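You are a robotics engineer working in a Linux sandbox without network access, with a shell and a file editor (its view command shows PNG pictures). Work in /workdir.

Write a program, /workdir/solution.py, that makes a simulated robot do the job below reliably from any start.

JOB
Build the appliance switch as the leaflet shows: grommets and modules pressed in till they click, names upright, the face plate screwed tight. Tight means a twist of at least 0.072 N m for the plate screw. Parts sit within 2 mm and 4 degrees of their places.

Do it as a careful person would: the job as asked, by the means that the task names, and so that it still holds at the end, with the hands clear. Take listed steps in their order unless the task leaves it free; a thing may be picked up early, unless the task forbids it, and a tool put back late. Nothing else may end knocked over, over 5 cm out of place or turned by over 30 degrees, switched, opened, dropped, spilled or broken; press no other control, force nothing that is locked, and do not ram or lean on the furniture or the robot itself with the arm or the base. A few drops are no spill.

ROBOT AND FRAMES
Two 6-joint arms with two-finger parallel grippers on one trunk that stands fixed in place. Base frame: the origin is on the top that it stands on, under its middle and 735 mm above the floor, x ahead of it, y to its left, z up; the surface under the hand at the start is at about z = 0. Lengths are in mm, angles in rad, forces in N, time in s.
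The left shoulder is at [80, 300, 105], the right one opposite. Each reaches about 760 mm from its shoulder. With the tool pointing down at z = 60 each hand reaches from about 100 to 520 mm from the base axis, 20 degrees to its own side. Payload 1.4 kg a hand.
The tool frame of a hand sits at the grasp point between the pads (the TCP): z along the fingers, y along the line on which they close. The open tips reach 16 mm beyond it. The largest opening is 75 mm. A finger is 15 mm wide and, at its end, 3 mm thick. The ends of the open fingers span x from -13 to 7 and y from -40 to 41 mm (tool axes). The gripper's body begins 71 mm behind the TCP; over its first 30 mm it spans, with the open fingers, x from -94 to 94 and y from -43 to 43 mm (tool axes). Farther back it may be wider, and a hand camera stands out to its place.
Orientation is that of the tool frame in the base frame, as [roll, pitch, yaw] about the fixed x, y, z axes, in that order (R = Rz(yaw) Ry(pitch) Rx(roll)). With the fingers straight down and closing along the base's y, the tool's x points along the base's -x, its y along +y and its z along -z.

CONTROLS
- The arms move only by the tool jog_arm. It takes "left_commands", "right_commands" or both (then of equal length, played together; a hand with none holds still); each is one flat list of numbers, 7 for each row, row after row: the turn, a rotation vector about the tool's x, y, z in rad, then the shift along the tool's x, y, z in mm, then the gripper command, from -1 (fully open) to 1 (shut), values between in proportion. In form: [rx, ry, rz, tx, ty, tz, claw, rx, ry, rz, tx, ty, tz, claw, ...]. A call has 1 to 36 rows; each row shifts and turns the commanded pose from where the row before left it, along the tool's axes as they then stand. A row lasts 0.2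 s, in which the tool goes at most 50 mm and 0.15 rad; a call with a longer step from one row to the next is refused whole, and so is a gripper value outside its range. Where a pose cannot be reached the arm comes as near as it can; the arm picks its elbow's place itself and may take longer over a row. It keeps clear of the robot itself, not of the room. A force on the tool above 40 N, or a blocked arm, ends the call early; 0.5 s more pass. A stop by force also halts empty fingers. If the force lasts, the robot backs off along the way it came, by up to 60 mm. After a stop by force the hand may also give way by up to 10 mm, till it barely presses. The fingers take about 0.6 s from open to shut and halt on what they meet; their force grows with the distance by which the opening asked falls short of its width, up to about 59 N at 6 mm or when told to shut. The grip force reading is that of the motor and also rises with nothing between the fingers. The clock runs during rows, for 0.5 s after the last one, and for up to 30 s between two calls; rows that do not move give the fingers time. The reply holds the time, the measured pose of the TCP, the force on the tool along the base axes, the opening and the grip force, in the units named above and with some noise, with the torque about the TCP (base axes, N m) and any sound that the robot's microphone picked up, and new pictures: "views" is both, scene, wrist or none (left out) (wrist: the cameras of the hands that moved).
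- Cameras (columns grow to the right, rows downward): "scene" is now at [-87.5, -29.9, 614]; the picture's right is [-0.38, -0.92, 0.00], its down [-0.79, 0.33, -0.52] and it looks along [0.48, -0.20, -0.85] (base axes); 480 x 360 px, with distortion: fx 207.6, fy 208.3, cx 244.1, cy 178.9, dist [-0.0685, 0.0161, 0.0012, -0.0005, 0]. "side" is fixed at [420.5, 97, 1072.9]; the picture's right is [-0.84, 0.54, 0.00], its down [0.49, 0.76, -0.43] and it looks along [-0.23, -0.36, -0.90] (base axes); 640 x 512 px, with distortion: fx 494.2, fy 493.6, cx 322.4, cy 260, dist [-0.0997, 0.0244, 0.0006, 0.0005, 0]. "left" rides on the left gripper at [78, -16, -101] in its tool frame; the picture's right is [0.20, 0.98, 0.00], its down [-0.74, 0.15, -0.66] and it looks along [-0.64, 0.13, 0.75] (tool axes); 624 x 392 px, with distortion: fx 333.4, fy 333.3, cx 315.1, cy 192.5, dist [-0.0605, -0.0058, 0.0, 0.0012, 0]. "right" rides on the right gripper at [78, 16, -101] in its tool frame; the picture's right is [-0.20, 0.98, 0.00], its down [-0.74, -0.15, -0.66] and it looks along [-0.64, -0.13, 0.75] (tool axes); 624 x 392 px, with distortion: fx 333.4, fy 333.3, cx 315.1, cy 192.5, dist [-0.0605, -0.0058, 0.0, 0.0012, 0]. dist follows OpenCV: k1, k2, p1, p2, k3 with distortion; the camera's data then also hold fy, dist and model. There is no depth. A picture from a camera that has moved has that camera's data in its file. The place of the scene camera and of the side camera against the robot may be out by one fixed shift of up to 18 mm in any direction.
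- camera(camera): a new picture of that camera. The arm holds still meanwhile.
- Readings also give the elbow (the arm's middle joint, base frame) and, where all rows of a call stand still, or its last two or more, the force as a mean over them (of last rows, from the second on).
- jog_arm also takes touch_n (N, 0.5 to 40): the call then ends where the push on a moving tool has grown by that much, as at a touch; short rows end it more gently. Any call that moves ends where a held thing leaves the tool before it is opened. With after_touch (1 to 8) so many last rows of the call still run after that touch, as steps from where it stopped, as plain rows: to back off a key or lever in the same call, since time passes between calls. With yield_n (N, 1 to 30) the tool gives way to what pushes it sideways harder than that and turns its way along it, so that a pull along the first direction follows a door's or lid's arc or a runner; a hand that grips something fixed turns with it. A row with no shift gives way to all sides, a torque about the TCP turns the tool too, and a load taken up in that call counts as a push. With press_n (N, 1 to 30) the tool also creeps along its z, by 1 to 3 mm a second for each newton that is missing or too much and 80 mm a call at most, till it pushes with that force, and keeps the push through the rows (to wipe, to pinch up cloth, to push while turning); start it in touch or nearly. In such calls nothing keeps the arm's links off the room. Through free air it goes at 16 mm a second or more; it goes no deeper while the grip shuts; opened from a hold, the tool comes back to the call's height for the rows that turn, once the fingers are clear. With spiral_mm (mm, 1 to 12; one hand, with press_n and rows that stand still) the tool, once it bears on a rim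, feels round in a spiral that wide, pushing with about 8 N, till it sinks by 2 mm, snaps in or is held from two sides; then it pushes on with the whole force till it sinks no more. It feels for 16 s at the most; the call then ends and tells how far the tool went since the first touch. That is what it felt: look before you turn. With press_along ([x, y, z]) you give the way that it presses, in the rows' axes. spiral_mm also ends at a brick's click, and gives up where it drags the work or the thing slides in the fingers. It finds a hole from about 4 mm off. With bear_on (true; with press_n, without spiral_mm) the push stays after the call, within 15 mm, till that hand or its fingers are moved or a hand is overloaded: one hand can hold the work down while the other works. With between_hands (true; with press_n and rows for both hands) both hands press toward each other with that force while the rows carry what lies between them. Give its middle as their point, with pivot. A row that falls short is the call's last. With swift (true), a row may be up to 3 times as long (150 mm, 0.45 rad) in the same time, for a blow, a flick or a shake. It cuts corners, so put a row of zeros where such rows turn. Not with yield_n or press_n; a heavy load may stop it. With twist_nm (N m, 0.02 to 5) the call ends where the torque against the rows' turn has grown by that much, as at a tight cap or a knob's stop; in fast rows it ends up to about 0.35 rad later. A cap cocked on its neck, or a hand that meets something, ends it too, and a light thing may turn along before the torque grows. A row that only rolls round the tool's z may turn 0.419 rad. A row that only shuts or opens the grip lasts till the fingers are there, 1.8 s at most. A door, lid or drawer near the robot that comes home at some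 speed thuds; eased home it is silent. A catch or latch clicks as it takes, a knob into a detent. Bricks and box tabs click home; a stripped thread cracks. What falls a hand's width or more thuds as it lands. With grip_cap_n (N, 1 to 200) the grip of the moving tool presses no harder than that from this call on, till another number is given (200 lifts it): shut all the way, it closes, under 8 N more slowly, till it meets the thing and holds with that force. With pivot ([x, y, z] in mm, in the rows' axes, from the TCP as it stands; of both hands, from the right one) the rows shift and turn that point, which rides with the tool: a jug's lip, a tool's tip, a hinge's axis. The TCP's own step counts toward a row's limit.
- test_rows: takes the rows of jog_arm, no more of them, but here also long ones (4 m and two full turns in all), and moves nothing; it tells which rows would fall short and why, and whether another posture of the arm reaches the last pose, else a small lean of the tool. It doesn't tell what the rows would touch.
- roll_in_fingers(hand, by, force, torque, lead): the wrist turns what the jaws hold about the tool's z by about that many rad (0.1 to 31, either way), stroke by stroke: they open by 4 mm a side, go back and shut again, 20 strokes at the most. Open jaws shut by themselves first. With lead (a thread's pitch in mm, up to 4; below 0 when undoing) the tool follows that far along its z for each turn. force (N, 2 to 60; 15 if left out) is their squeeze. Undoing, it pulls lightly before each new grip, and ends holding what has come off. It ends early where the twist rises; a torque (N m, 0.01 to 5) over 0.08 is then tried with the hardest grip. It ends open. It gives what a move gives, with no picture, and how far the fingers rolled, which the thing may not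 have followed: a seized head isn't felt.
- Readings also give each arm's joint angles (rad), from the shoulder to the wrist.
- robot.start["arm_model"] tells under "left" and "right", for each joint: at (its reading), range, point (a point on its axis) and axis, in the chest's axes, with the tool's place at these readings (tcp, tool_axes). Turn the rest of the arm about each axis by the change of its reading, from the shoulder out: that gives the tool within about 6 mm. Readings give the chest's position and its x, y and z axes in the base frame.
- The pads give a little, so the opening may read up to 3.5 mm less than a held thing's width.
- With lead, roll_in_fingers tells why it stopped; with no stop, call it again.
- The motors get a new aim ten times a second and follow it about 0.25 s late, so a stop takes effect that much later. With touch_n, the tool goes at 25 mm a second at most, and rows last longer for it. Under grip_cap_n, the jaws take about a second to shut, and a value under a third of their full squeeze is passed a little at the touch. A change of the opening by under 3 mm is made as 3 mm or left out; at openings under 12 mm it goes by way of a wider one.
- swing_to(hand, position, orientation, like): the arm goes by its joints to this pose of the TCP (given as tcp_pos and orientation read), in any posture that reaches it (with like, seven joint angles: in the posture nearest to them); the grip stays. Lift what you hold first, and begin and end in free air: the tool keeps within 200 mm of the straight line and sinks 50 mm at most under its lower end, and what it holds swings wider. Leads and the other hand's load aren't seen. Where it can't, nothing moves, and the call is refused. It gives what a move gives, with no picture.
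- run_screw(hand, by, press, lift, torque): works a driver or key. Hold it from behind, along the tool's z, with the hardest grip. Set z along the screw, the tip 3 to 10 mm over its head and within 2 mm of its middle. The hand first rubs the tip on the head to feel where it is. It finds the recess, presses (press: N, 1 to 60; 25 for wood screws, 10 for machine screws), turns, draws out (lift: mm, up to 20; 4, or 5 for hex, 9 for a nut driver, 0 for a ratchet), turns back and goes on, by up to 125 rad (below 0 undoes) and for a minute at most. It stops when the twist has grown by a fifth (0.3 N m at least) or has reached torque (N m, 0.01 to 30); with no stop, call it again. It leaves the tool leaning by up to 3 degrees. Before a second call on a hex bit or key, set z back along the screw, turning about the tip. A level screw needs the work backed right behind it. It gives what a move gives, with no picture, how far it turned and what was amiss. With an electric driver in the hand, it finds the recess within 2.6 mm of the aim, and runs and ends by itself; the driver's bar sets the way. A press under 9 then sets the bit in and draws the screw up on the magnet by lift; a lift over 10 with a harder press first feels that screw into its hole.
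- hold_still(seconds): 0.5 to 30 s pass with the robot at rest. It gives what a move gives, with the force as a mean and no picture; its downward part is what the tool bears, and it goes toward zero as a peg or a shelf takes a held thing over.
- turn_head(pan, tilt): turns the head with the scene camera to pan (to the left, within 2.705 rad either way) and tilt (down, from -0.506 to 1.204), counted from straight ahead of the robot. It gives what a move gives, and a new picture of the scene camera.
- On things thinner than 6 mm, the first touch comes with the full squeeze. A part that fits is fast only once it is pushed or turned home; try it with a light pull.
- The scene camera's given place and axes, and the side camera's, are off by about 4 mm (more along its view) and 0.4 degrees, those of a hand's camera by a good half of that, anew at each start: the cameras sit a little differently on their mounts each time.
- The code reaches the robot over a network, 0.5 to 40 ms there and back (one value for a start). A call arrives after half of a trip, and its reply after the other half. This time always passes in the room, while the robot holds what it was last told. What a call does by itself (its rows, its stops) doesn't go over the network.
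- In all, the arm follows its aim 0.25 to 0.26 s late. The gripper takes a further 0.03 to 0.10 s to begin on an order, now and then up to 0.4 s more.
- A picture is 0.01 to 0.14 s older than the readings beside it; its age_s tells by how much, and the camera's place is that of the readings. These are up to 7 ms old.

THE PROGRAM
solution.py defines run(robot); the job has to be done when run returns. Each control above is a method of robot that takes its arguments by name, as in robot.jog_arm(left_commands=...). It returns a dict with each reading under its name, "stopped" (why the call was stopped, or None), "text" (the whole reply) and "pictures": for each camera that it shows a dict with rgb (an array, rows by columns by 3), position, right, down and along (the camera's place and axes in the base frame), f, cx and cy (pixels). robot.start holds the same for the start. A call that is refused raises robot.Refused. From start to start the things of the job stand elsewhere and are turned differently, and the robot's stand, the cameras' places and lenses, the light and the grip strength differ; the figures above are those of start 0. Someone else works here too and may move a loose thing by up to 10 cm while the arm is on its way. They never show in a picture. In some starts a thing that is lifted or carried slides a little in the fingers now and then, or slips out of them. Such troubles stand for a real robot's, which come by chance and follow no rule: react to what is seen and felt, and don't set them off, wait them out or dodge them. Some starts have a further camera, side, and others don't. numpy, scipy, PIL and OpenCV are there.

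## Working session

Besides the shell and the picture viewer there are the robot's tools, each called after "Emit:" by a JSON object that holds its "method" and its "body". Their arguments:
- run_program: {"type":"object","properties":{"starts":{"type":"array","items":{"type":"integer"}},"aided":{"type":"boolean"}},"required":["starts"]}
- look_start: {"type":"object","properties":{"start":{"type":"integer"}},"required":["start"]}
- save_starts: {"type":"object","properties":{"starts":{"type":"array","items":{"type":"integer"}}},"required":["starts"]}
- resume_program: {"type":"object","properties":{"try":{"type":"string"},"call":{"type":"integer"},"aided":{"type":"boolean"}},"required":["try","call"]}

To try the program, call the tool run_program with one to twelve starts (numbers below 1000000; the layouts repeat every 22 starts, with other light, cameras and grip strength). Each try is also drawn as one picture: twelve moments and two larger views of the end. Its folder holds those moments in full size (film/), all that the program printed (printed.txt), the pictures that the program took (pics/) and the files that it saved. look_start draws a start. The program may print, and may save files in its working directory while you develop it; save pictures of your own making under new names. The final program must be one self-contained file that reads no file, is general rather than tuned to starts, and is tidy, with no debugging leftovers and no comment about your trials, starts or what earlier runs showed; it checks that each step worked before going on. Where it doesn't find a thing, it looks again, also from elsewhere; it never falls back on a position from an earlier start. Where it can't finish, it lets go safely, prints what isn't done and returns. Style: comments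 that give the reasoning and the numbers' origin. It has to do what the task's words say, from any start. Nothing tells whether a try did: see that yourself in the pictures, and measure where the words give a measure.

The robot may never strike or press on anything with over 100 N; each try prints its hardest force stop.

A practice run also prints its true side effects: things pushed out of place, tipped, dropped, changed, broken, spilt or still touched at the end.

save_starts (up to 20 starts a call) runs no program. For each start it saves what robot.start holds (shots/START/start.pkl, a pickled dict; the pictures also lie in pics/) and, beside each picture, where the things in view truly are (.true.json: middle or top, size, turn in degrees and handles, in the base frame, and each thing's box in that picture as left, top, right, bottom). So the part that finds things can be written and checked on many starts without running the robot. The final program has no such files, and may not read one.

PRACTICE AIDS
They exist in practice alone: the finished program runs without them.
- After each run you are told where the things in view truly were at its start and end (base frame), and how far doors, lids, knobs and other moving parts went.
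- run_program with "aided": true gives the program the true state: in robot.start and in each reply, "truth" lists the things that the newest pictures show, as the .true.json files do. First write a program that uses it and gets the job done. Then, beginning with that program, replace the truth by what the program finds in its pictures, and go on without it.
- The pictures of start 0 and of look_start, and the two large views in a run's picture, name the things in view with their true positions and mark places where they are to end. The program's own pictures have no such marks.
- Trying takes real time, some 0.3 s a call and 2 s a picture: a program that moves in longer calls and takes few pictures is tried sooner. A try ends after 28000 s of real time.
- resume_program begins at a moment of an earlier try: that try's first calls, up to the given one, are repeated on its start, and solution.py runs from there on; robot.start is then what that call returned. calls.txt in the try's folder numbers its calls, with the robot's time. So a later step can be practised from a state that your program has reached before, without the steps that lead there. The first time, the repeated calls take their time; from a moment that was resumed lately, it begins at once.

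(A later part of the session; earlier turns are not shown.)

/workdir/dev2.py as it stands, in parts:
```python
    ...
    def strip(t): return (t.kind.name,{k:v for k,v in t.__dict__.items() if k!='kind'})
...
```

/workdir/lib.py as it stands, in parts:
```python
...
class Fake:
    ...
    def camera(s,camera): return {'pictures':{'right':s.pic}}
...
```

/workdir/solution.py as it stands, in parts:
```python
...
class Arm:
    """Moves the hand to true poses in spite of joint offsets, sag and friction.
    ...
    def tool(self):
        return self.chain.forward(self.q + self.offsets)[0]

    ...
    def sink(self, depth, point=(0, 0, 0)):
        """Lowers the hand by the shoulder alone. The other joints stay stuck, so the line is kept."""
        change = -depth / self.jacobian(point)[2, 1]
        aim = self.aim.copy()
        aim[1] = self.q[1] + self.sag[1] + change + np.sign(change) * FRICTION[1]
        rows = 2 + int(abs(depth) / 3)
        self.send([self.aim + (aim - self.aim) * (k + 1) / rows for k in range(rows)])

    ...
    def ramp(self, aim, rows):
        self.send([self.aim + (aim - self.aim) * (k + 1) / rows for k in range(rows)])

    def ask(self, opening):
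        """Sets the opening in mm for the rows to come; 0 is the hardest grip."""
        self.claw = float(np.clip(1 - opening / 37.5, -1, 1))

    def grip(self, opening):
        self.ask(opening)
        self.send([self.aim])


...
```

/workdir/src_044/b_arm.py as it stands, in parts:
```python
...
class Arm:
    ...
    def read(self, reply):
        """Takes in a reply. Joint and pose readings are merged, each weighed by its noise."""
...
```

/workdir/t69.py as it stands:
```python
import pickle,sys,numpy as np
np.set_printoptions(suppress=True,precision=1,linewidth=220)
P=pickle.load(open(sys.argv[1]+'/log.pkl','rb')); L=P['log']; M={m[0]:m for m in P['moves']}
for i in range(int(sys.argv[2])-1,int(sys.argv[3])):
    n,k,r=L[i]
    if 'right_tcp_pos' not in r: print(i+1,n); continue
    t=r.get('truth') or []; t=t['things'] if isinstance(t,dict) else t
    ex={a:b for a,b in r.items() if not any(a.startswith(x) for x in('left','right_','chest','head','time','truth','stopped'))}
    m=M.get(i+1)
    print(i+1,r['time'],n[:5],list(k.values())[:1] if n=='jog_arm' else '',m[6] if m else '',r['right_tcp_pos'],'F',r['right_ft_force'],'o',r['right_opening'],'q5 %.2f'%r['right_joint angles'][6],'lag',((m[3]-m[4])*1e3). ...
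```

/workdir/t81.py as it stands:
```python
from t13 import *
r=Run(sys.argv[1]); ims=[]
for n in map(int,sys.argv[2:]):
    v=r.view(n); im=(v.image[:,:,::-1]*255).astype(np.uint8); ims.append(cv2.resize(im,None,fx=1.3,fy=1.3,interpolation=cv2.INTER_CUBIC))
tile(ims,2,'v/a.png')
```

View /workdir/v/a.png

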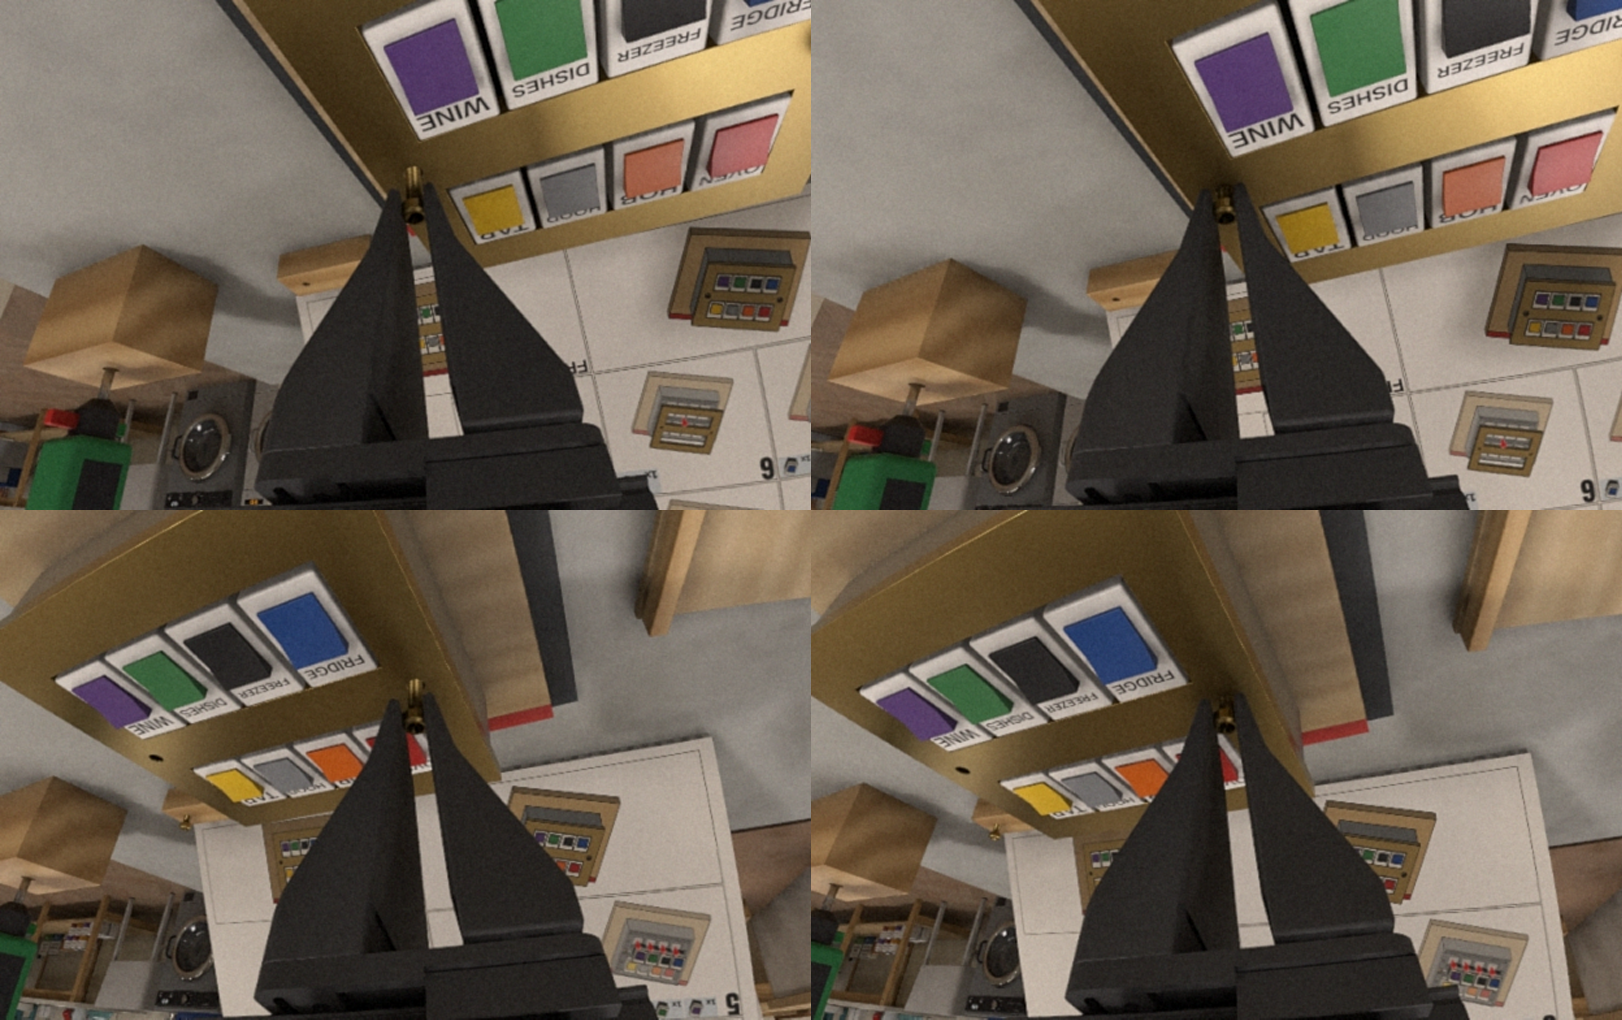

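```bash
cd /workdir && python3 t69.py runs/046_start117 257 279 | cut -c1-130; python3 t81.py runs/046_start117 72 74 83 84; grep -h "shut_on 3[67]" runs/04[56]_*/notes.txt | sed 's/.*held \[//; s/\].*//' | awk '{print int($3*2+.5)/2}' | sort -n | uniq -c
```

```text
257 436.8 jog_a [] 3 [377.9, -604.6, 63.1] F [0.2, -0.3, 0.1] o 52.0 q5 0.39 lag [  7  34 -44  22   6   5] []  {"right joints allo
258 camera
259 438.4 jog_a [] 5 [380.8, -606.6, 48.7] F [0.2, -0.9, 1.6] o 52.0 q5 0.39 lag [  6   6  15 -14   5   4] []  {"right joints allo
260 439.8 jog_a [] 4 [378.5, -604.8, 33.4] F [-9.2, 8.5, -1.5] o 52.0 q5 0.39 lag [  7  17 -10   2   6   4] []  {"right joints all
261 441.1 jog_a [] 4 [381.9, -606.6, 37.7] F [4.4, -5.0, 1.2] o 52.0 q5 0.39 lag [  4 -28  23 -10   4   2] []  {"right joints allo
262 442.3 jog_a [] 3 [380.4, -605.3, 33.7] F [-3.6, 1.2, -0.8] o 52.0 q5 0.39 lag [  4 -12   3  -1   2   2] []  {"right joints all
263 443.7 jog_a [] 4 [381.7, -606.4, 39.8] F [-4.0, 4.4, -3.1] o 52.0 q5 0.39 lag [  3 -28  32 -19   2   2] []  {"right joints all
264 444.6 jog_a [] 2 [379.6, -604.8, 32.5] F [0.5, -1.0, -0.9] o 52.0 q5 0.39 lag [  5 -11  -6   3   4   2] []  {"right joints all
265 camera
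266 446.2 jog_a [] 5 [380.2, -604.9, 33.2] F [0.0, -0.8, -1.4] o 52.0 q5 0.39 lag [  4 -15 -13   9   4   2] []  {"right joints all
267 447.6 jog_a [] 4 [381.3, -606.0, 37.9] F [-1.7, 1.3, -2.2] o 52.0 q5 0.39 lag [  4 -23   9  -4   4   2] []  {"right joints all
268 448.7 jog_a [] 3 [381.3, -607.1, 38.0] F [7.3, -6.5, 0.7] o 52.0 q5 0.39 lag [  6 -14   8   0   3   2] []  {"right joints allo
269 449.9 jog_a [] 3 [381.7, -606.2, 37.8] F [0.0, -1.4, -1.1] o 52.0 q5 0.39 lag [  4 -18   9  -2   4   2] []  {"right joints all
270 451.0 jog_a [] 3 [381.6, -606.1, 37.9] F [2.0, -2.5, 0.1] o 52.0 q5 0.39 lag [  4 -21   8  -2   4   2] []  {"right joints allo
271 camera
272 452.2 jog_a [] 3 [380.0, -605.3, 37.1] F [1.3, -2.1, 0.2] o 52.0 q5 0.39 lag [ 5 -7  4 -6  3  3] []  {"right joints allow a tu
273 453.4 jog_a [] 3 [381.2, -605.8, 40.6] F [-4.3, 4.2, -1.6] o 52.0 q5 0.39 lag [  4 -13  21 -15   4   2] []  {"right joints all
274 454.3 jog_a [] 2 [380.0, -606.1, 37.6] F [8.5, -8.8, 2.4] o 52.0 q5 0.39 lag [ 6 -2  3 -3  3  2] []  {"right joints allow a tu
275 455.4 jog_a [] 3 [380.9, -605.0, 37.2] F [2.0, -2.5, -1.2] o 52.0 q5 0.39 lag [  2 -16   2  -2   2   2] []  {"right joints all
276 456.7 jog_a [] 3 [381.1, -605.4, 37.7] F [10.2, -11.9, 1.3] o 52.0 q5 0.39 lag [  2 -17  -1   1   1   2] []  {"right joints al
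277 camera
278 458.2 jog_a [] 1 [380.6, -605.1, 37.5] F [5.8, -6.6, 0.4] o 37.1 q5 0.39 lag [  3 -15  -6   3   2   2] []  {"right joints allo
279 459.6 jog_a [] 4 [379.0, -604.0, 54.8] F [4.6, -3.9, -0.5] o 37.1 q5 0.39 lag [  3 -20 -11  10  -2   2] []  {"right joints all
      2 33
      2 35
      2 35.5
     14 36
     23 36.5
     35 37
     33 37.5
     30 38
     14 38.5
      6 39
      1 39.5
      2 40
      1 40.5
```

View /workdir/v/a.png

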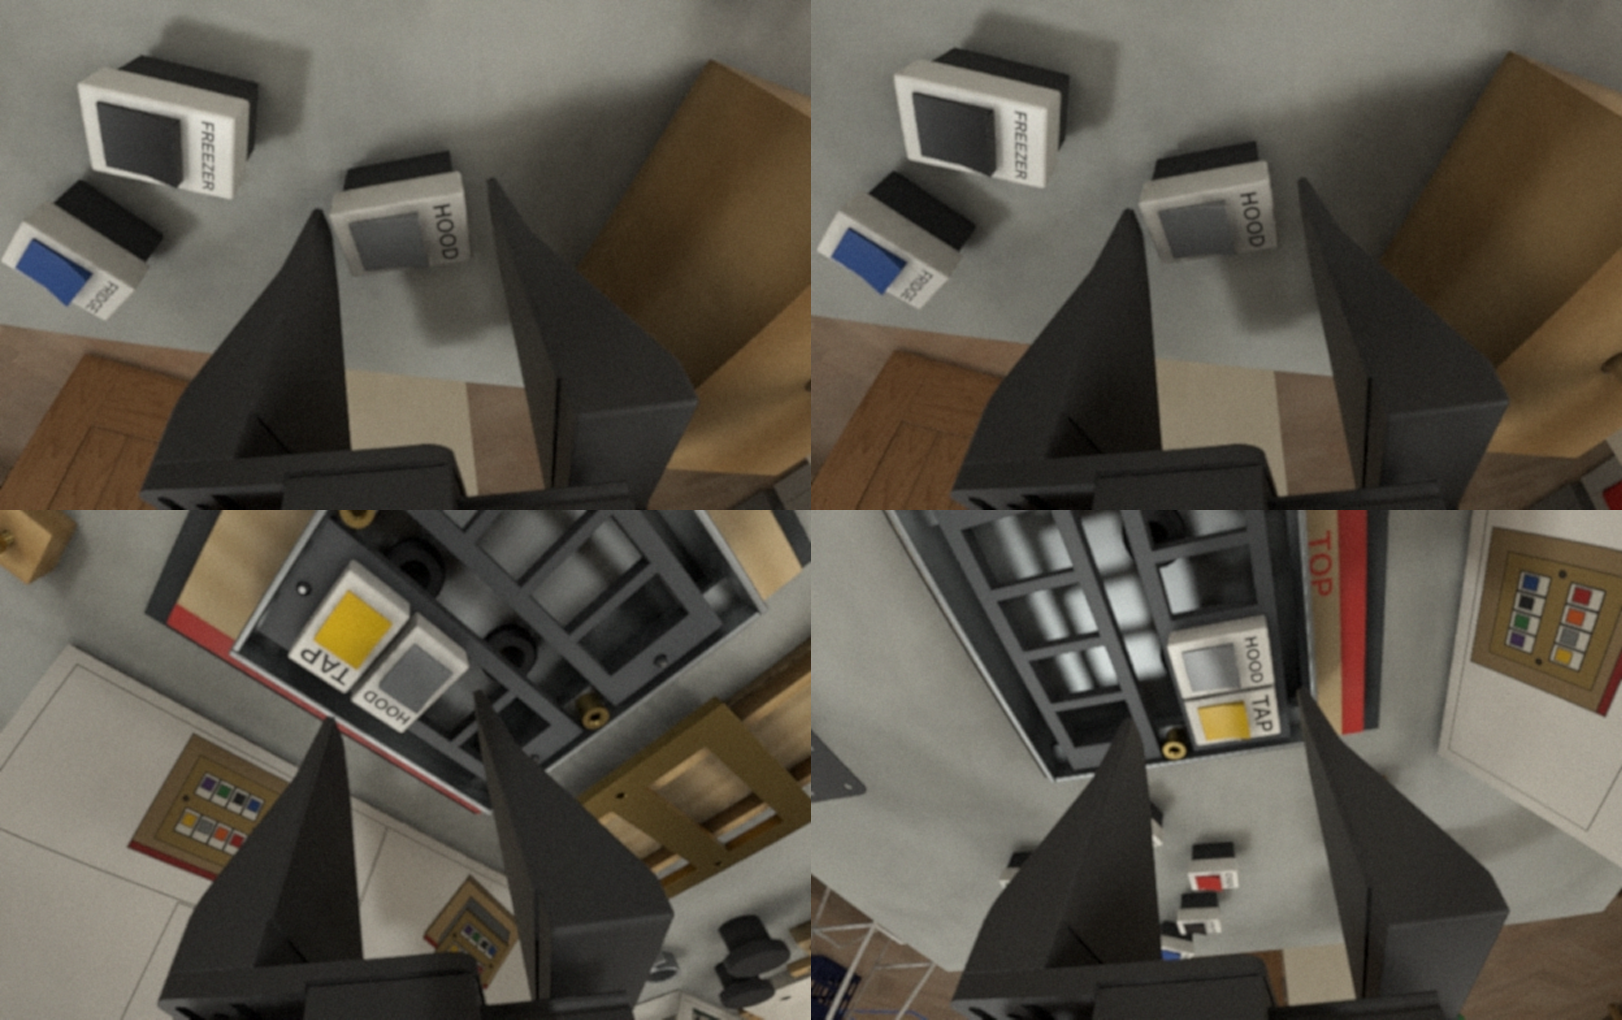

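```bash
cd /workdir && cat ed.py && python3 - <<'E'
import pickle,glob,re,numpy as np
out=[]
for d in sorted(glob.glob('runs/04[56]_*')+glob.glob('runs/039_*')):
    try: L=pickle.load(open(d+'/log.pkl','rb'))['log']
    except Exception: continue
    lines=open(d+'/notes.txt').read().splitlines(); title=None
    for a,b in zip(lines,lines[1:]):
        if '==' in a: title=a.split('==')[1].split('call')[0].strip()
        if 'see_entry' in a and 'insert done' in b and title in('left screw','right screw','face plate'):
            n=int(a[1:].split()[0])
            z0=L[n-2][2]['right_tcp_pos']; z1=L[n][2]['right_tcp_pos']
            out.append((title[-5:],round(z1[2]-z0[2],1),round(float(np.hypot(z1[0]-z0[0],z1[1]-z0[1])),1),d[5:]))
for t in('screw','plate'):
    o=sorted([x[1:] for x in out if x[0]==t]); print(t,len(o),o[:3],o[-6:])
E
```

```text
def sub(fn,a,b):
    s=open(fn).read(); assert s.count(a)==1,(fn,a,s.count(a)); open(fn,'w').write(s.replace(a,b))
def between(fn,a,b,new):
    s=open(fn).read(); i=s.index(a); j=s.index(b,i) if b else len(s); open(fn,'w').write(s[:i]+new+s[j:])
A,B,C,D,E,F,G=('/workdir/src/'+n+'.py' for n in('a_geometry','b_arm','c_vision','d_shapes','e_eye','f_table','g_build'))
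screw 62 [(-1.1, 0.1, '039_start99'), (-0.2, 0.2, '039_start107'), (0.0, 0.1, '046_start110')] [(0.9, 0.8, '046_start127'), (1.0, 1.2, '039_start96'), (3.5, 2.2, '046_start108'), (3.7, 3.9, '046_start110'), (5.1, 7.2, '045_start108'), (9.1, 4.6, '045_start118')]
plate 30 [(-0.1, 0.2, '046_start110'), (0.1, 0.2, '045_start117'), (0.1, 0.4, '039_start106')] [(0.5, 0.2, '039_start103'), (0.6, 1.1, '045_start118'), (0.7, 0.5, '046_start96'), (0.7, 0.7, '039_start105'), (0.8, 0.1, '039_start102'), (0.9, 0.8, '039_start107')]
```

```bash
cd /workdir && python3 - <<'E'
import pickle,glob,re,numpy as np
for d in sorted(glob.glob('runs/04[56]_*')+glob.glob('runs/039_*')+glob.glob('runs/036_*')):
    try: L=pickle.load(open(d+'/log.pkl','rb'))['log']
    except Exception: continue
    lines=open(d+'/notes.txt').read().splitlines(); title=None
    for a,b in zip(lines,lines[1:]):
        if '==' in a: title=a.split('==')[1].split('call')[0].strip()
        if 'see_entry' in a and 'insert done' in b and title in('left screw','right screw'):
            n=int(a[1:].split()[0])
            z0=L[n-2][2]['right_tcp_pos']; z1=L[n][2]['right_tcp_pos']
            def sc(i):
                t=L[i][2].get('truth') or []
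                t=t['things'] if isinstance(t,dict) else t
                s=[(int(x['centre'][2]),x['tilt']) for x in t if x['name'].startswith('plate screw') and abs(x['centre'][0]-355)<30 and (x['centre'][1]>-295)==(title[0]=='l')]
                return s[0] if s else None
            print(d[5:],title[0],n,a.split('see_entry')[1][:22],'dz %.1f'%(z1[2]-z0[2]),'F',L[n-2][2]['right_ft_force'][2],[sc(i) for i in range(n-2,n+4)], '<<<' if z1[2]-z0[2]>1.5 else '')
E
```

```text
036_start72 r 40  [ -0.5   0.  -11.1    dz 0.3 F 1.4 [(67, 0), (67, 0), (67, 0), (67, 0), (67, 0), (67, 0)] 
039_start100 l 1007  [-1.2  0.5 -9.9 -4.6  dz 0.5 F 0.7 [(68, 1), (68, 1), (68, 1), (67, 0), (67, 0), (67, 0)] 
039_start100 r 1063  [ -0.4   0.1 -11.1    dz 0.5 F -0.6 [(67, 0), (67, 0), (67, 0), (67, 0), (67, 0), (67, 0)] 
039_start101 l 763  [ -0.9   0.7 -11.4  - dz 0.2 F 0.7 [(67, 0), (67, 0), (67, 0), (67, 0), (67, 0), (67, 0)] 
039_start101 r 817  [  0.    0.5 -11.3  1 dz 0.2 F -0.3 [(67, 0), (67, 0), (67, 0), (67, 0), (67, 0), (67, 0)] 
039_start102 l 602  [ -0.5   0.6 -11.4  - dz 0.7 F 3.9 [(67, 0), (67, 0), (67, 0), (67, 0), (67, 0), (67, 0)] 
039_start102 r 650  [-0.5  0.3 -9.6  9.2  dz 0.3 F 0.6 [(68, 2), (68, 2), (69, 2), (67, 0), (67, 0), (67, 0)] 
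039_start103 l 608  [ -0.6   0.4 -11.4  - dz 0.5 F 5.4 [(67, 0), (67, 0), (67, 0), (67, 0), (67, 0), (67, 0)] 
039_start103 r 684  [ -0.3   0.3 -11.1  - dz 0.7 F 8.5 [(67, 0), (67, 0), (67, 0), (67, 0), (67, 0), (67, 0)] 
039_start104 l 568  [ -0.6   0.2 -10.4  - dz 0.1 F 1.8 [(68, 1), (68, 1), (68, 1), (67, 0), (67, 0), (67, 0)] 
039_start104 r 667  [  0.   -0.2 -11.     dz 0.5 F 8.1 [(67, 0), (67, 0), (67, 0), (67, 0), (67, 0), (67, 0)] 
039_start105 l 619  [ -1.1  -0.2 -11.1  - dz 0.5 F 1.0 [(67, 0), (67, 0), (67, 0), (67, 0), (67, 0), (67, 0)] 
039_start105 r 687  [ -0.7   0.2 -11.1    dz 0.3 F 1.8 [(67, 0), (67, 0), (67, 0), (67, 0), (67, 0), (67, 0)] 
039_start106 l 786  [ -0.9   0.4 -11.4  - dz 0.1 F -0.4 [(67, 0), (67, 0), (67, 0), (67, 0), (67, 0), (67, 0)] 
039_start106 r 839  [ -0.3   0.1 -10.9    dz 0.1 F 4.9 [(67, 0), (67, 0), (67, 0), (67, 0), (67, 0), (67, 0)] 
039_start107 l 675  [ -0.6   0.6 -10.4  - dz 0.4 F 0.8 [(68, 1), (68, 1), (68, 1), (67, 0), (67, 0), (67, 0)] 
039_start107 r 729  [ -0.5   0.3 -10.4    dz -0.2 F 0.9 [(68, 1), (68, 1), (67, 0), (67, 0), (67, 0), (67, 0)] 
039_start96 l 564  [ -1.   -0.2 -10.7  - dz 0.3 F -0.3 [(68, 1), (68, 1), (68, 1), (67, 0), (67, 0), (67, 0)] 
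039_start96 r 653  [-1.7  0.5 -9.7  8.5  dz 1.0 F 7.1 [(69, 1), (69, 1), (69, 1), (67, 0), (67, 0), (67, 0)] 
039_start97 l 763  [ -0.    0.4 -11.4  - dz 0.3 F 7.4 [(67, 0), (67, 0), (67, 0), (67, 0), (67, 0), (67, 0)] 
039_start97 r 819  [ -0.4   0.5 -11.     dz 0.2 F -1.1 [(67, 0), (67, 0), (67, 0), (67, 0), (67, 0), (67, 0)] 
039_start98 l 636  [ -0.6   0.4 -11.4  - dz 0.5 F 4.3 [(67, 0), (67, 0), (67, 0), (67, 0), (67, 0), (67, 0)] 
039_start98 r 689  [ -0.1   0.1 -10.6    dz 0.2 F 1.0 [(68, 1), (68, 1), (68, 1), (67, 0), (67, 0), (67, 0)] 
039_start99 l 556  [  0.5   0.2 -10.2  - dz -1.1 F 1.1 [(68, 0), (68, 0), (67, 0), (67, 0), (67, 0), (67, 0)] 
039_start99 r 601  [  0.4   0.4 -11.2    dz 0.2 F -0.2 [(67, 0), (67, 0), (67, 0), (67, 0), (67, 0), (67, 0)] 
045_start108 l 532  [ -0.9   0.  -10.   - dz 0.3 F -1.8 [(68, 2), (68, 2), (68, 2), (67, 0), (67, 0), (67, 0)] 
045_start108 r 626  [ -0.8   0.2 -10.7    dz 5.1 F 2.7 [(67, 0), (67, 0), (72, 3), (67, 0), (67, 0), (67, 0)] <<<
045_start110 l 510  [ -0.9   0.4 -11.4  - dz 0.2 F -1.3 [(67, 0), (67, 0), (67, 0), (67, 0), (67, 0), (67, 0)] 
045_start110 r 566  [ -0.5   0.2 -11.3    dz 0.4 F 0.2 [(67, 0), (67, 0), (67, 0), (67, 0), (67, 0), (67, 0)] 
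045_start111 l 726  [ -0.7   0.5 -11.4  - dz 0.2 F 0.4 [(67, 0), (67, 0), (67, 0), (67, 0), (67, 0), (67, 0)] 
045_start111 r 776  [-0.5  0.1 -9.9  1.2  dz 0.2 F 1.1 [(68, 1), (68, 1), (68, 1), (67, 0), (67, 0), (67, 0)] 
045_start114 l 583  [ -1.2   0.2 -11.5  - dz 0.2 F -0.4 [None, None, None, None, None, None] 
045_start114 r 669  [ -0.4   0.3 -11.2  - dz 0.4 F 0.6 [(67, 0), (67, 0), (67, 0), (67, 0), (67, 0), (67, 0)] 
045_start115 l 575  [ -0.6   0.3 -11.3  - dz 0.3 F 0.7 [(67, 0), (67, 0), (67, 0), (67, 0), (67, 0), (67, 0)] 
045_start115 r 640  [ -0.    0.2 -11.4    dz 0.4 F 3.2 [(67, 0), (67, 0), (67, 0), (67, 0), (67, 0), (67, 0)] 
045_start117 l 771  [ -0.9   0.4 -11.5  - dz 0.4 F 4.7 [(67, 0), (67, 0), (67, 0), (67, 0), (67, 0), (67, 0)] 
045_start117 r 836  [ -0.    0.1 -11.2    dz 0.3 F 0.2 [(67, 0), (67, 0), (67, 0), (67, 0), (67, 0), (67, 0)] 
045_start118 l 767  [ -1.3   0.1 -10.9 -1 dz 9.1 F 6.3 [(67, 0), (67, 0), (75, 2), (71, 81), (71, 81), (71, 81)] <<<
045_start120 l 590  [ -1.    0.3 -11.4  - dz 0.3 F -0.1 [(67, 0), (67, 0), (67, 0), (67, 0), (67, 0), (67, 0)] 
045_start120 r 650  [ -0.    0.  -11.4    dz 0.2 F -1.7 [(67, 0), (67, 0), (67, 0), (67, 0), (67, 0), (67, 0)] 
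045_start121 l 570  [ -0.7   0.2 -11.4  - dz 0.2 F 0.5 [(67, 0), (67, 0), (67, 0), (67, 0), (67, 0), (67, 0)] 
045_start121 r 615  [ -0.2   0.  -10.5    dz 0.2 F -0.9 [(68, 2), (68, 2), (68, 2), (67, 0), (67, 0), (67, 0)] 
045_start122 l 565  [ -1.3   0.6 -11.1  - dz 0.1 F 3.8 [(67, 0), (67, 0), (67, 0), (67, 0), (67, 0), (67, 0)] 
045_start122 r 638  [ -1.   -0.  -11.3    dz 0.5 F 0.5 [(67, 0), (67, 0), (67, 0), (67, 0), (67, 0), (67, 0)] 
046_start101 l 648  [ -1.2   0.6 -11.4  - dz 0.4 F 6.5 [(67, 0), (67, 0), (67, 0), (67, 0), (67, 0), (67, 0)] 
046_start101 r 776  [-2.2  0.5 -9.6  6.6  dz 0.3 F 1.5 [(67, 0), (67, 0), (67, 0), (67, 0), (67, 0), (67, 0)] 
046_start108 l 572  [ -1.2   0.3 -11.4  - dz 0.3 F -0.7 [(67, 0), (67, 0), (67, 0), (67, 0), (67, 0), (67, 0)] 
046_start108 r 619  [ -0.3   0.2 -11.1    dz 3.5 F 6.7 [(67, 0), (67, 0), (70, 1), (69, 21), (69, 21), (69, 21)] <<<
046_start110 l 565  [ -0.7   0.2 -10.   - dz 0.0 F 0.7 [(68, 2), (68, 2), (68, 2), (67, 0), (67, 0), (67, 0)] 
046_start110 r 613  [  0.1  -0.  -10.     dz 3.7 F -2.7 [(68, 1), (67, 0), (71, 2), (69, 21), (69, 21), (69, 21)] <<<
046_start114 l 586  [ -0.3   0.5 -11.4  - dz 0.5 F 0.0 [(67, 0), (67, 0), (67, 0), (67, 0), (67, 0), (67, 0)] 
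046_start114 r 647  [ -0.6   0.4 -11.1  1 dz 0.5 F 6.9 [(67, 0), (67, 0), (67, 0), (67, 0), (67, 0), (67, 0)] 
046_start118 l 554  [ -1.3  -0.3 -10.8    dz 0.5 F 2.9 [(67, 0), (67, 0), (67, 0), (67, 0), (67, 0), (67, 0)] 
046_start124 l 523  [ -0.7   0.2 -11.4  - dz 0.2 F 2.4 [(67, 0), (67, 0), (67, 0), (67, 0), (67, 0), (67, 0)] 
046_start124 r 586  [ -0.   -0.1 -11.6    dz 0.5 F 4.7 [(67, 0), (67, 0), (67, 0), (67, 0), (67, 0), (67, 0)] 
046_start125 l 529  [ -1.2   0.6 -11.5 -1 dz 0.5 F 3.5 [(67, 0), (67, 0), (67, 0), (67, 0), (67, 0), (67, 0)] 
046_start125 r 581  [ -0.8   0.4 -11.1    dz 0.5 F 4.3 [(67, 0), (67, 0), (67, 0), (67, 0), (67, 0), (67, 0)] 
046_start126 l 538  [ -0.7  -0.1 -11.6  - dz 0.3 F 3.8 [(67, 0), (67, 0), (67, 0), (67, 0), (67, 0), (67, 0)] 
046_start126 r 608  [ -0.7   0.4 -11.3    dz 0.5 F 7.2 [(67, 0), (67, 0), (67, 0), (67, 0), (67, 0), (67, 0)] 
046_start127 l 1067  [ -1.    0.4 -11.2 -1 dz 0.9 F 5.9 [(67, 0), (67, 0), (67, 0), (67, 0), (67, 0), (67, 0)] 
046_start127 r 1117  [ -0.3   0.5 -11.2    dz 0.3 F 0.0 [(67, 0), (67, 0), (67, 0), (67, 0), (67, 0), (67, 0)] 
046_start96 l 587  [ -2.    0.5 -11.6  - dz 0.5 F 2.8 [(67, 0), (67, 0), (67, 0), (67, 0), (67, 0), (67, 0)] 
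046_start96 r 649  [ -0.2   0.4 -10.     dz 0.5 F -1.6 [(68, 2), (68, 2), (68, 2), (67, 0), (67, 0), (67, 0)] 
```

```bash
cd /workdir && cat > dev8.py <<'E'

import pickle,time
np.set_printoptions(suppress=True,precision=1,linewidth=200)
def run(robot):
    RUN,CALL,MODE=open('/workdir/exp.txt').read().split(); CALL=int(CALL)
    d=pickle.load(open(f'/workdir/runs/{RUN}/log.pkl','rb')); m=[m for m in d['moves'] if m[0]<=CALL][-1]
    robot.start={**d['log'][m[0]-1][2],**robot.start,'arm_model':d['start']['arm_model']}
    arm=Arm(robot,'right'); arm.aim,arm.sag,arm.claw=m[3],m[5],1.0
    def show(tag):
        t=arm.reply.get('truth') or []; t=t['things'] if isinstance(t,dict) else t
        print(tag,arm.tool[:3,3],arm.reply['right_ft_force'],arm.opening,((arm.aim-arm.q-arm.sag)*1e3).round(),[(x['centre'],x['tilt']) for x in t if x['name'].startswith('plate screw')])
    show('start')
    if MODE=='hold':
        for k in range(3): arm.read(robot.hold_still(seconds=3)); show('hold')
        for k in range(6):
            rest=arm.aim; arm.ramp(arm.q+arm.sag,2); show('relax')
            arm.sink(-2); show('up'); arm.ramp(rest,4); show('down')
    if MODE=='open':
        arm.read(robot.hold_still(seconds=4)); show('hold')
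        arm.ask(20); arm.ramp(arm.q+arm.sag,2); show('open'); arm.grip(20); show('open'); arm.sink(-12); show('up')
E
cat src/*.py dev8.py > solution.py; echo "046_start108 619 hold" > exp.txt; sed -n 615,623p runs/046_start108/calls.txt | cut -c1-120
```

```text
615 955.5 s camera
616 957.0 s jog_arm
617 957.1 s camera
618 958.7 s jog_arm
619 958.7 s camera
620 963.6 s jog_arm
621 964.5 s jog_arm
622 965.7 s jog_arm
623 966.6 s jog_arm
```

Emit:
{"method": "resume_program", "body": {"try": "046_start108", "call": 619, "aided": true}}

```text
start 108: the program ran to its end; ended at 989 s after 21 calls; force stops 0; side effects: gs screw2 is still touched; picture: runs/047_start108/film.png
truly, at the start (base frame, mm): grid yoke middle [175.0, -88.0, 22.0], turned -90.0 degrees; grid yoke middle [253.0, -89.0, 22.0], turned -90.0 degrees; face plate middle [380.0, -90.0, 22.0], turned -90.0 degrees; cable grommet middle [429.0, -449.0, 8.0], turned -112.0 degrees; cable grommet middle [425.0, -506.0, 8.0], turned -115.0 degrees; oven switch module middle [187.0, -419.0, 17.0], turned -90.0 degrees; hob switch module middle [182.0, -543.0, 17.0], turned -102.0 degrees; hood switch module middle [302.0, -652.0, 17.0], turned -104.0 degrees; boiling tap switch module middle [233.0, -470.0, 17.0], turned -90.0 degrees; fridge switch module middle [143.0, -593.0, 17.0], turned -107.0 degrees; freezer switch module middle [308.0, -516.0, 17.0], turned -104.0 degrees; dishwasher switch module middle [117.0, -418.0, 17.0], turned -105.0 degrees; wine cooler switch module middle [305.0, -440.0, 17.0], turned -94.0 degrees; leg socket middle [356.0, 243.0, 28.0], turned -90.0 degrees; levelling foot middle [465.0, 243.0, 21.0], turned -90.0 degrees; socket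 block middle [310.0, 243.0, 9.0], turned -90.0 degrees
truly, at the end (base frame, mm): grid yoke middle [324.0, -300.0, 52.0], turned -90.0 degrees; grid yoke middle [388.0, -300.0, 52.0], turned -90.0 degrees; face plate middle [355.0, -299.0, 64.0], turned -90.0 degrees; cable grommet middle [368.0, -272.0, 23.0], turned -172.0 degrees; cable grommet middle [368.0, -328.0, 23.0], turned -24.0 degrees; oven switch module middle [388.0, -260.0, 56.0], turned -90.0 degrees; hob switch module middle [388.0, -286.0, 56.0], turned -91.0 degrees; hood switch module middle [388.0, -313.0, 56.0], turned -90.0 degrees; boiling tap switch module middle [388.0, -340.0, 56.0], turned -90.0 degrees; fridge switch module middle [324.0, -260.0, 56.0], turned -90.0 degrees; freezer switch module middle [324.0, -287.0, 56.0], turned -90.0 degrees; dishwasher switch module middle [324.0, -314.0, 56.0], turned -90.0 degrees; wine cooler switch module middle [324.0, -341.0, 56.0], turned -90.0 degrees; plate screw middle [356.0, -240.0, 67.0], turned -73.0 degrees; plate screw middle [354.0, -358.0, 70.0], turned -73.0 degrees; switch back box middle [356.0, -300.0, 31.0], turned -90.0 degrees
truly, parts that move: way bar (green end pushed in: it drives in; red: o slides from -5 (shut) to 5 (open) mm: 5 at the start, 5 to 5 on the way, 5 at the end
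 [-0.3, -0.2, 6.2] 7.7 [  2.  26.  24.  17. -11.   4.] [([356.0, -240.0, 67.0], 0), ([354.0, -358.0, 70.0], 1)]
relax [ 351.3 -358.    89. ] [-0.2, 0.5, -0.7] 7.7 [ 1.  1.  1.  0. -2.  0.] [([356.0, -240.0, 67.0], 0), ([354.0, -358.0, 70.0], 1)]
up [ 351.3 -358.2   90.6] [2.6, 0.0, -1.0] 7.7 [  2. -11.   1.   0.  -2.  -0.] [([356.0, -240.0, 67.0], 0), ([355.0, -358.0, 71.0], 1)]
down [ 351.  -357.4   88.2] [3.2, -0.8, 7.1] 7.7 [ 4. 28. 21. 21. -9.  4.] [([356.0, -240.0, 67.0], 0), ([354.0, -358.0, 70.0], 1)]
relax [ 351.1 -357.8   89.1] [2.8, -0.1, 0.6] 7.7 [-1.  2.  0.  0. -4.  0.] [([356.0, -240.0, 67.0], 0), ([354.0, -358.0, 70.0], 1)]
up [ 351.3 -358.3   91.5] [4.6, 0.3, -0.4] 7.7 [ 2. -9.  1. -0. -2.  2.] [([356.0, -240.0, 67.0], 0), ([354.0, -358.0, 72.0], 1)]
down [ 350.8 -357.7   88.3] [1.2, -0.3, 5.4] 7.7 [  4.  29.  20.  21. -11.   4.] [([356.0, -240.0, 67.0], 0), ([354.0, -358.0, 70.0], 1)]
relax [ 351.  -358.3   88.9] [-0.2, 1.0, -1.7] 7.7 [ 1.  1.  1.  0. -2.  2.] [([356.0, -240.0, 67.0], 0), ([354.0, -359.0, 70.0], 1)]
up [ 351.1 -358.2   91.4] [0.8, 1.0, -0.5] 7.7 [ 0. -8.  1.  0. -2.  2.] [([356.0, -240.0, 67.0], 0), ([354.0, -359.0, 72.0], 1)]
down [ 350.5 -358.    88.2] [-4.7, 1.8, 3.0] 7.7 [ 6. 30. 19. 21. -9.  6.] [([356.0, -240.0, 67.0], 0), ([354.0, -358.0, 70.0], 1)]
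relax [ 350.9 -358.3   89. ] [1.1, 0.5, -0.4] 7.7 [-0.  3.  0.  2. -2.  0.] [([356.0, -240.0, 67.0], 0), ([354.0, -358.0, 70.0], 1)]
up [ 351.  -358.9   91.6] [2.2, 0.7, -0.1] 7.7 [ 1. -8.  0.  1. -2.  4.] [([356.0, -240.0, 67.0], 0), ([354.0, -359.0, 73.0], 1)]
down [ 350.7 -357.1   87.9] [-2.4, -0.2, 5.7] 7.7 [ 4. 30. 18. 23. -6.  7.] [([356.0, -240.0, 67.0], 0), ([354.0, -358.0, 70.0], 1)]
relax [ 350.8 -358.5   88.9] [0.4, 0.5, -0.1] 7.7 [ 4.  2.  2. -0. -1.  3.] [([356.0, -240.0, 67.0], 0), ([354.0, -358.0, 70.0], 1)]
up [ 351.2 -358.2   91.4] [1.8, -0.6, -0.6] 7.7 [ 3. -9.  2. -0. -0.  3.] [([356.0, -240.0, 67.0], 0), ([354.0, -359.0, 72.0], 1)]
down [ 350.4 -357.    88.1] [-1.0, -0.5, 5.3] 7.7 [ 4. 32. 17. 23. -6.  7.] [([356.0, -240.0, 67.0], 0), ([354.0, -358.0, 70.0], 1)]
relax [ 350.9 -358.    88.7] [0.2, 0.3, -0.7] 7.7 [ 2.  1.  1.  1. -1.  2.] [([356.0, -240.0, 67.0], 0), ([354.0, -358.0, 70.0], 1)]
up [ 351.3 -357.4   91.4] [-2.9, 0.0, -1.9] 7.7 [-0. -9.  3. -0. -1.  2.] [([356.0, -240.0, 67.0], 0), ([354.0, -359.0, 73.0], 1)]
down [ 350.7 -357.1   88. ] [-2.0, 0.0, 4.8] 7.7 [ 4. 31. 17. 24. -6.  7.] [([356.0, -240.0, 67.0], 0), ([354.0, -358.0, 70.0], 1)]
```

```bash
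cd /workdir && head -8 runs/047_start108/printed.txt
```

```text
start [ 351.3 -355.3   85.2] [1.2, 0.9, 6.3] 7.7 [ 2. 17. 22. 21.  0.  3.] [([355.0, -235.0, 67.0], 0), ([355.0, -355.0, 67.0], 0)]
hold [ 351.  -357.3   88.4] [-0.3, 0.6, 6.4] 7.7 [  2.  26.  24.  17. -11.   4.] [([356.0, -240.0, 67.0], 0), ([354.0, -358.0, 70.0], 1)]
hold [ 351.  -357.3   88.4] [-0.3, 0.0, 6.6] 7.7 [  2.  26.  24.  17. -11.   4.] [([356.0, -240.0, 67.0], 0), ([354.0, -358.0, 70.0], 1)]
hold [ 351.  -357.3   88.4] [-0.3, -0.2, 6.2] 7.7 [  2.  26.  24.  17. -11.   4.] [([356.0, -240.0, 67.0], 0), ([354.0, -358.0, 70.0], 1)]
relax [ 351.3 -358.    89. ] [-0.2, 0.5, -0.7] 7.7 [ 1.  1.  1.  0. -2.  0.] [([356.0, -240.0, 67.0], 0), ([354.0, -358.0, 70.0], 1)]
up [ 351.3 -358.2   90.6] [2.6, 0.0, -1.0] 7.7 [  2. -11.   1.   0.  -2.  -0.] [([356.0, -240.0, 67.0], 0), ([355.0, -358.0, 71.0], 1)]
down [ 351.  -357.4   88.2] [3.2, -0.8, 7.1] 7.7 [ 4. 28. 21. 21. -9.  4.] [([356.0, -240.0, 67.0], 0), ([354.0, -358.0, 70.0], 1)]
relax [ 351.1 -357.8   89.1] [2.8, -0.1, 0.6] 7.7 [-1.  2.  0.  0. -4.  0.] [([356.0, -240.0, 67.0], 0), ([354.0, -358.0, 70.0], 1)]
```

```bash
cd /workdir && cat >> dev8.py <<'E'
    if MODE=='slices':
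        for k in range(30):
            r=robot.camera(camera='right'); t=r.get('truth') or []; t=t['things'] if isinstance(t,dict) else t
            print(r.get('time'),[(x['centre'],x['tilt'],x['yaw']) for x in t if x['name'].startswith('plate screw')][1:]); time.sleep(0.1)
E
cat src/*.py dev8.py > solution.py; echo "046_start108 619 slices" > exp.txt; python3 t69.py runs/046_start108 612 620 | cut -c1-190
```

```text
612 953.7 jog_a [] 11 [351.8, -355.0, 104.6] F [2.5, -0.6, 1.3] o 7.7 q5 -0.04 lag [-1 -4  0  0  2  1] [([355.0, -235.0, 67.0], 0), ([355.0, -356.0, 86.0], 2)]  {"right joints allow a turn a
613 camera
614 955.5 jog_a [] 5 [351.3, -354.6, 93.5] F [-2.9, 1.7, -0.7] o 7.7 q5 -0.04 lag [-2  9 -1 -1  3 -1] [([355.0, -235.0, 67.0], 0), ([354.0, -355.0, 75.0], 1)]  {"right joints allow a turn ab
615 camera
616 957.0 jog_a [] 4 [351.2, -355.0, 87.8] F [-2.8, -0.1, -0.2] o 7.7 q5 -0.04 lag [ 0 17  0  0  2 -1] [([355.0, -235.0, 67.0], 0), ([354.0, -355.0, 69.0], 1)]  {"right joints allow a turn a
617 camera
618 958.7 jog_a [] 4 [351.3, -355.4, 85.2] F [1.3, -0.1, 6.7] o 7.7 q5 -0.04 lag [ 1 13 21 21  2  4] [([355.0, -235.0, 67.0], 0), ([355.0, -355.0, 67.0], 0)]  {"right joints allow a turn abo
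619 camera
620 963.6 jog_a [] 2 [351.4, -357.6, 88.7] F [0.5, -0.2, 1.4] o 7.7 q5 -0.04 lag [ 0  6  2 -2 -8  4] [([356.0, -240.0, 67.0], 0), ([354.0, -358.0, 70.0], 1)]  {"right joints allow a turn abo
```

Emit:
{"method": "resume_program", "body": {"try": "046_start108", "call": 619, "aided": true}}

```text
start 108: the program ran to its end; ended at 963 s after 30 calls; force stops 0; side effects: gs screw2 is still touched; picture: runs/048_start108/film.png
truly, at the start (base frame, mm): grid yoke middle [175.0, -88.0, 22.0], turned -90.0 degrees; grid yoke middle [253.0, -89.0, 22.0], turned -90.0 degrees; face plate middle [380.0, -90.0, 22.0], turned -90.0 degrees; cable grommet middle [429.0, -449.0, 8.0], turned -112.0 degrees; cable grommet middle [425.0, -506.0, 8.0], turned -115.0 degrees; oven switch module middle [187.0, -419.0, 17.0], turned -90.0 degrees; hob switch module middle [182.0, -543.0, 17.0], turned -102.0 degrees; hood switch module middle [302.0, -652.0, 17.0], turned -104.0 degrees; boiling tap switch module middle [233.0, -470.0, 17.0], turned -90.0 degrees; fridge switch module middle [143.0, -593.0, 17.0], turned -107.0 degrees; freezer switch module middle [308.0, -516.0, 17.0], turned -104.0 degrees; dishwasher switch module middle [117.0, -418.0, 17.0], turned -105.0 degrees; wine cooler switch module middle [305.0, -440.0, 17.0], turned -94.0 degrees; leg socket middle [356.0, 243.0, 28.0], turned -90.0 degrees; levelling foot middle [465.0, 243.0, 21.0], turned -90.0 degrees; socket block middle [310.0, 243.0, 9.0], turned -90.0 degrees
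truly, at the end (base frame, mm): grid yoke middle [324.0, -300.0, 52.0], turned -90.0 degrees; grid yoke middle [388.0, -300.0, 52.0], turned -90.0 degrees; face plate middle [355.0, -299.0, 64.0], turned -90.0 degrees; oven switch module middle [388.0, -260.0, 56.0], turned -90.0 degrees; hob switch module middle [388.0, -286.0, 56.0], turned -91.0 degrees; hood switch module middle [388.0, -313.0, 56.0], turned -90.0 degrees; boiling tap switch module middle [388.0, -340.0, 56.0], turned -90.0 degrees; fridge switch module middle [324.0, -260.0, 56.0], turned -90.0 degrees; freezer switch module middle [324.0, -287.0, 56.0], turned -90.0 degrees; dishwasher switch module middle [324.0, -314.0, 56.0], turned -90.0 degrees; wine cooler switch module middle [324.0, -341.0, 56.0], turned -90.0 degrees; plate screw middle [356.0, -240.0, 67.0], turned -73.0 degrees; plate screw middle [354.0, -358.0, 70.0], turned -73.0 degrees; switch back box middle [356.0, -300.0, 31.0], turned -90.0 degrees; leg socket middle [356.0, 243.0, 28.0], turned -90.0 degrees; levelling foot middle [465.0, 243.0, 21.0], turned -90.0 degrees
start [ 351.2 -355.3   85.1] [1.1, 0.4, 5.7] 7.7 [ 2. 17. 21. 21.  0.  3.] [([355.0, -235.0, 67.0], 0), ([355.0, -355.0, 67.0], 0)]
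None [([355.0, -355.0, 67.0], 0, -72.0)]
None [([355.0, -355.0, 67.0], 0, -72.0)]
None [([355.0, -355.0, 67.0], 0, -72.0)]
None [([355.0, -355.0, 67.0], 0, -72.0)]
None [([355.0, -355.0, 67.0], 0, -72.0)]
None [([355.0, -355.0, 67.0], 0, -72.0)]
None [([355.0, -355.0, 67.0], 0, -72.0)]
None [([355.0, -355.0, 67.0], 0, -72.0)]
None [([355.0, -355.0, 67.0], 0, -72.0)]
None [([355.0, -355.0, 67.0], 0, -72.0)]
None [([355.0, -355.0, 67.0], 0, -72.0)]
None [([355.0, -355.0, 67.0], 0, -72.0)]
None [([355.0, -355.0, 67.0], 0, -72.0)]
None [([355.0, -355.0, 67.0], 0, -72.0)]
None [([355.0, -355.0, 67.0], 0, -72.0)]
None [([355.0, -355.0, 67.0], 0, -72.0)]
None [([355.0, -355.0, 67.0], 0, -72.0)]
None [([355.0, -355.0, 67.0], 0, -72.0)]
None [([358.0, -359.0, 74.0], 1, -73.0)]
None [([354.0, -358.0, 70.0], 1, -73.0)]
None [([354.0, -358.0, 70.0], 1, -73.0)]
None [([354.0, -358.0, 70.0], 1, -73.0)]
None [([354.0, -358.0, 70.0], 1, -73.0)]
None [([354.0, -358.0, 70.0], 1, -73.0)]
None [([354.0, -358.0, 70.0], 1, -73.0)]
None [([354.0, -358.0, 70.0], 1, -73.0)]
None [([354.0, -358.0, 70.0], 1, -73.0)]
None [([354.0, -358.0, 70.0], 1, -73.0)]
None [([354.0, -358.0, 70.0], 1, -73.0)]
None [([354.0, -358.0, 70.0], 1, -73.0)]
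```

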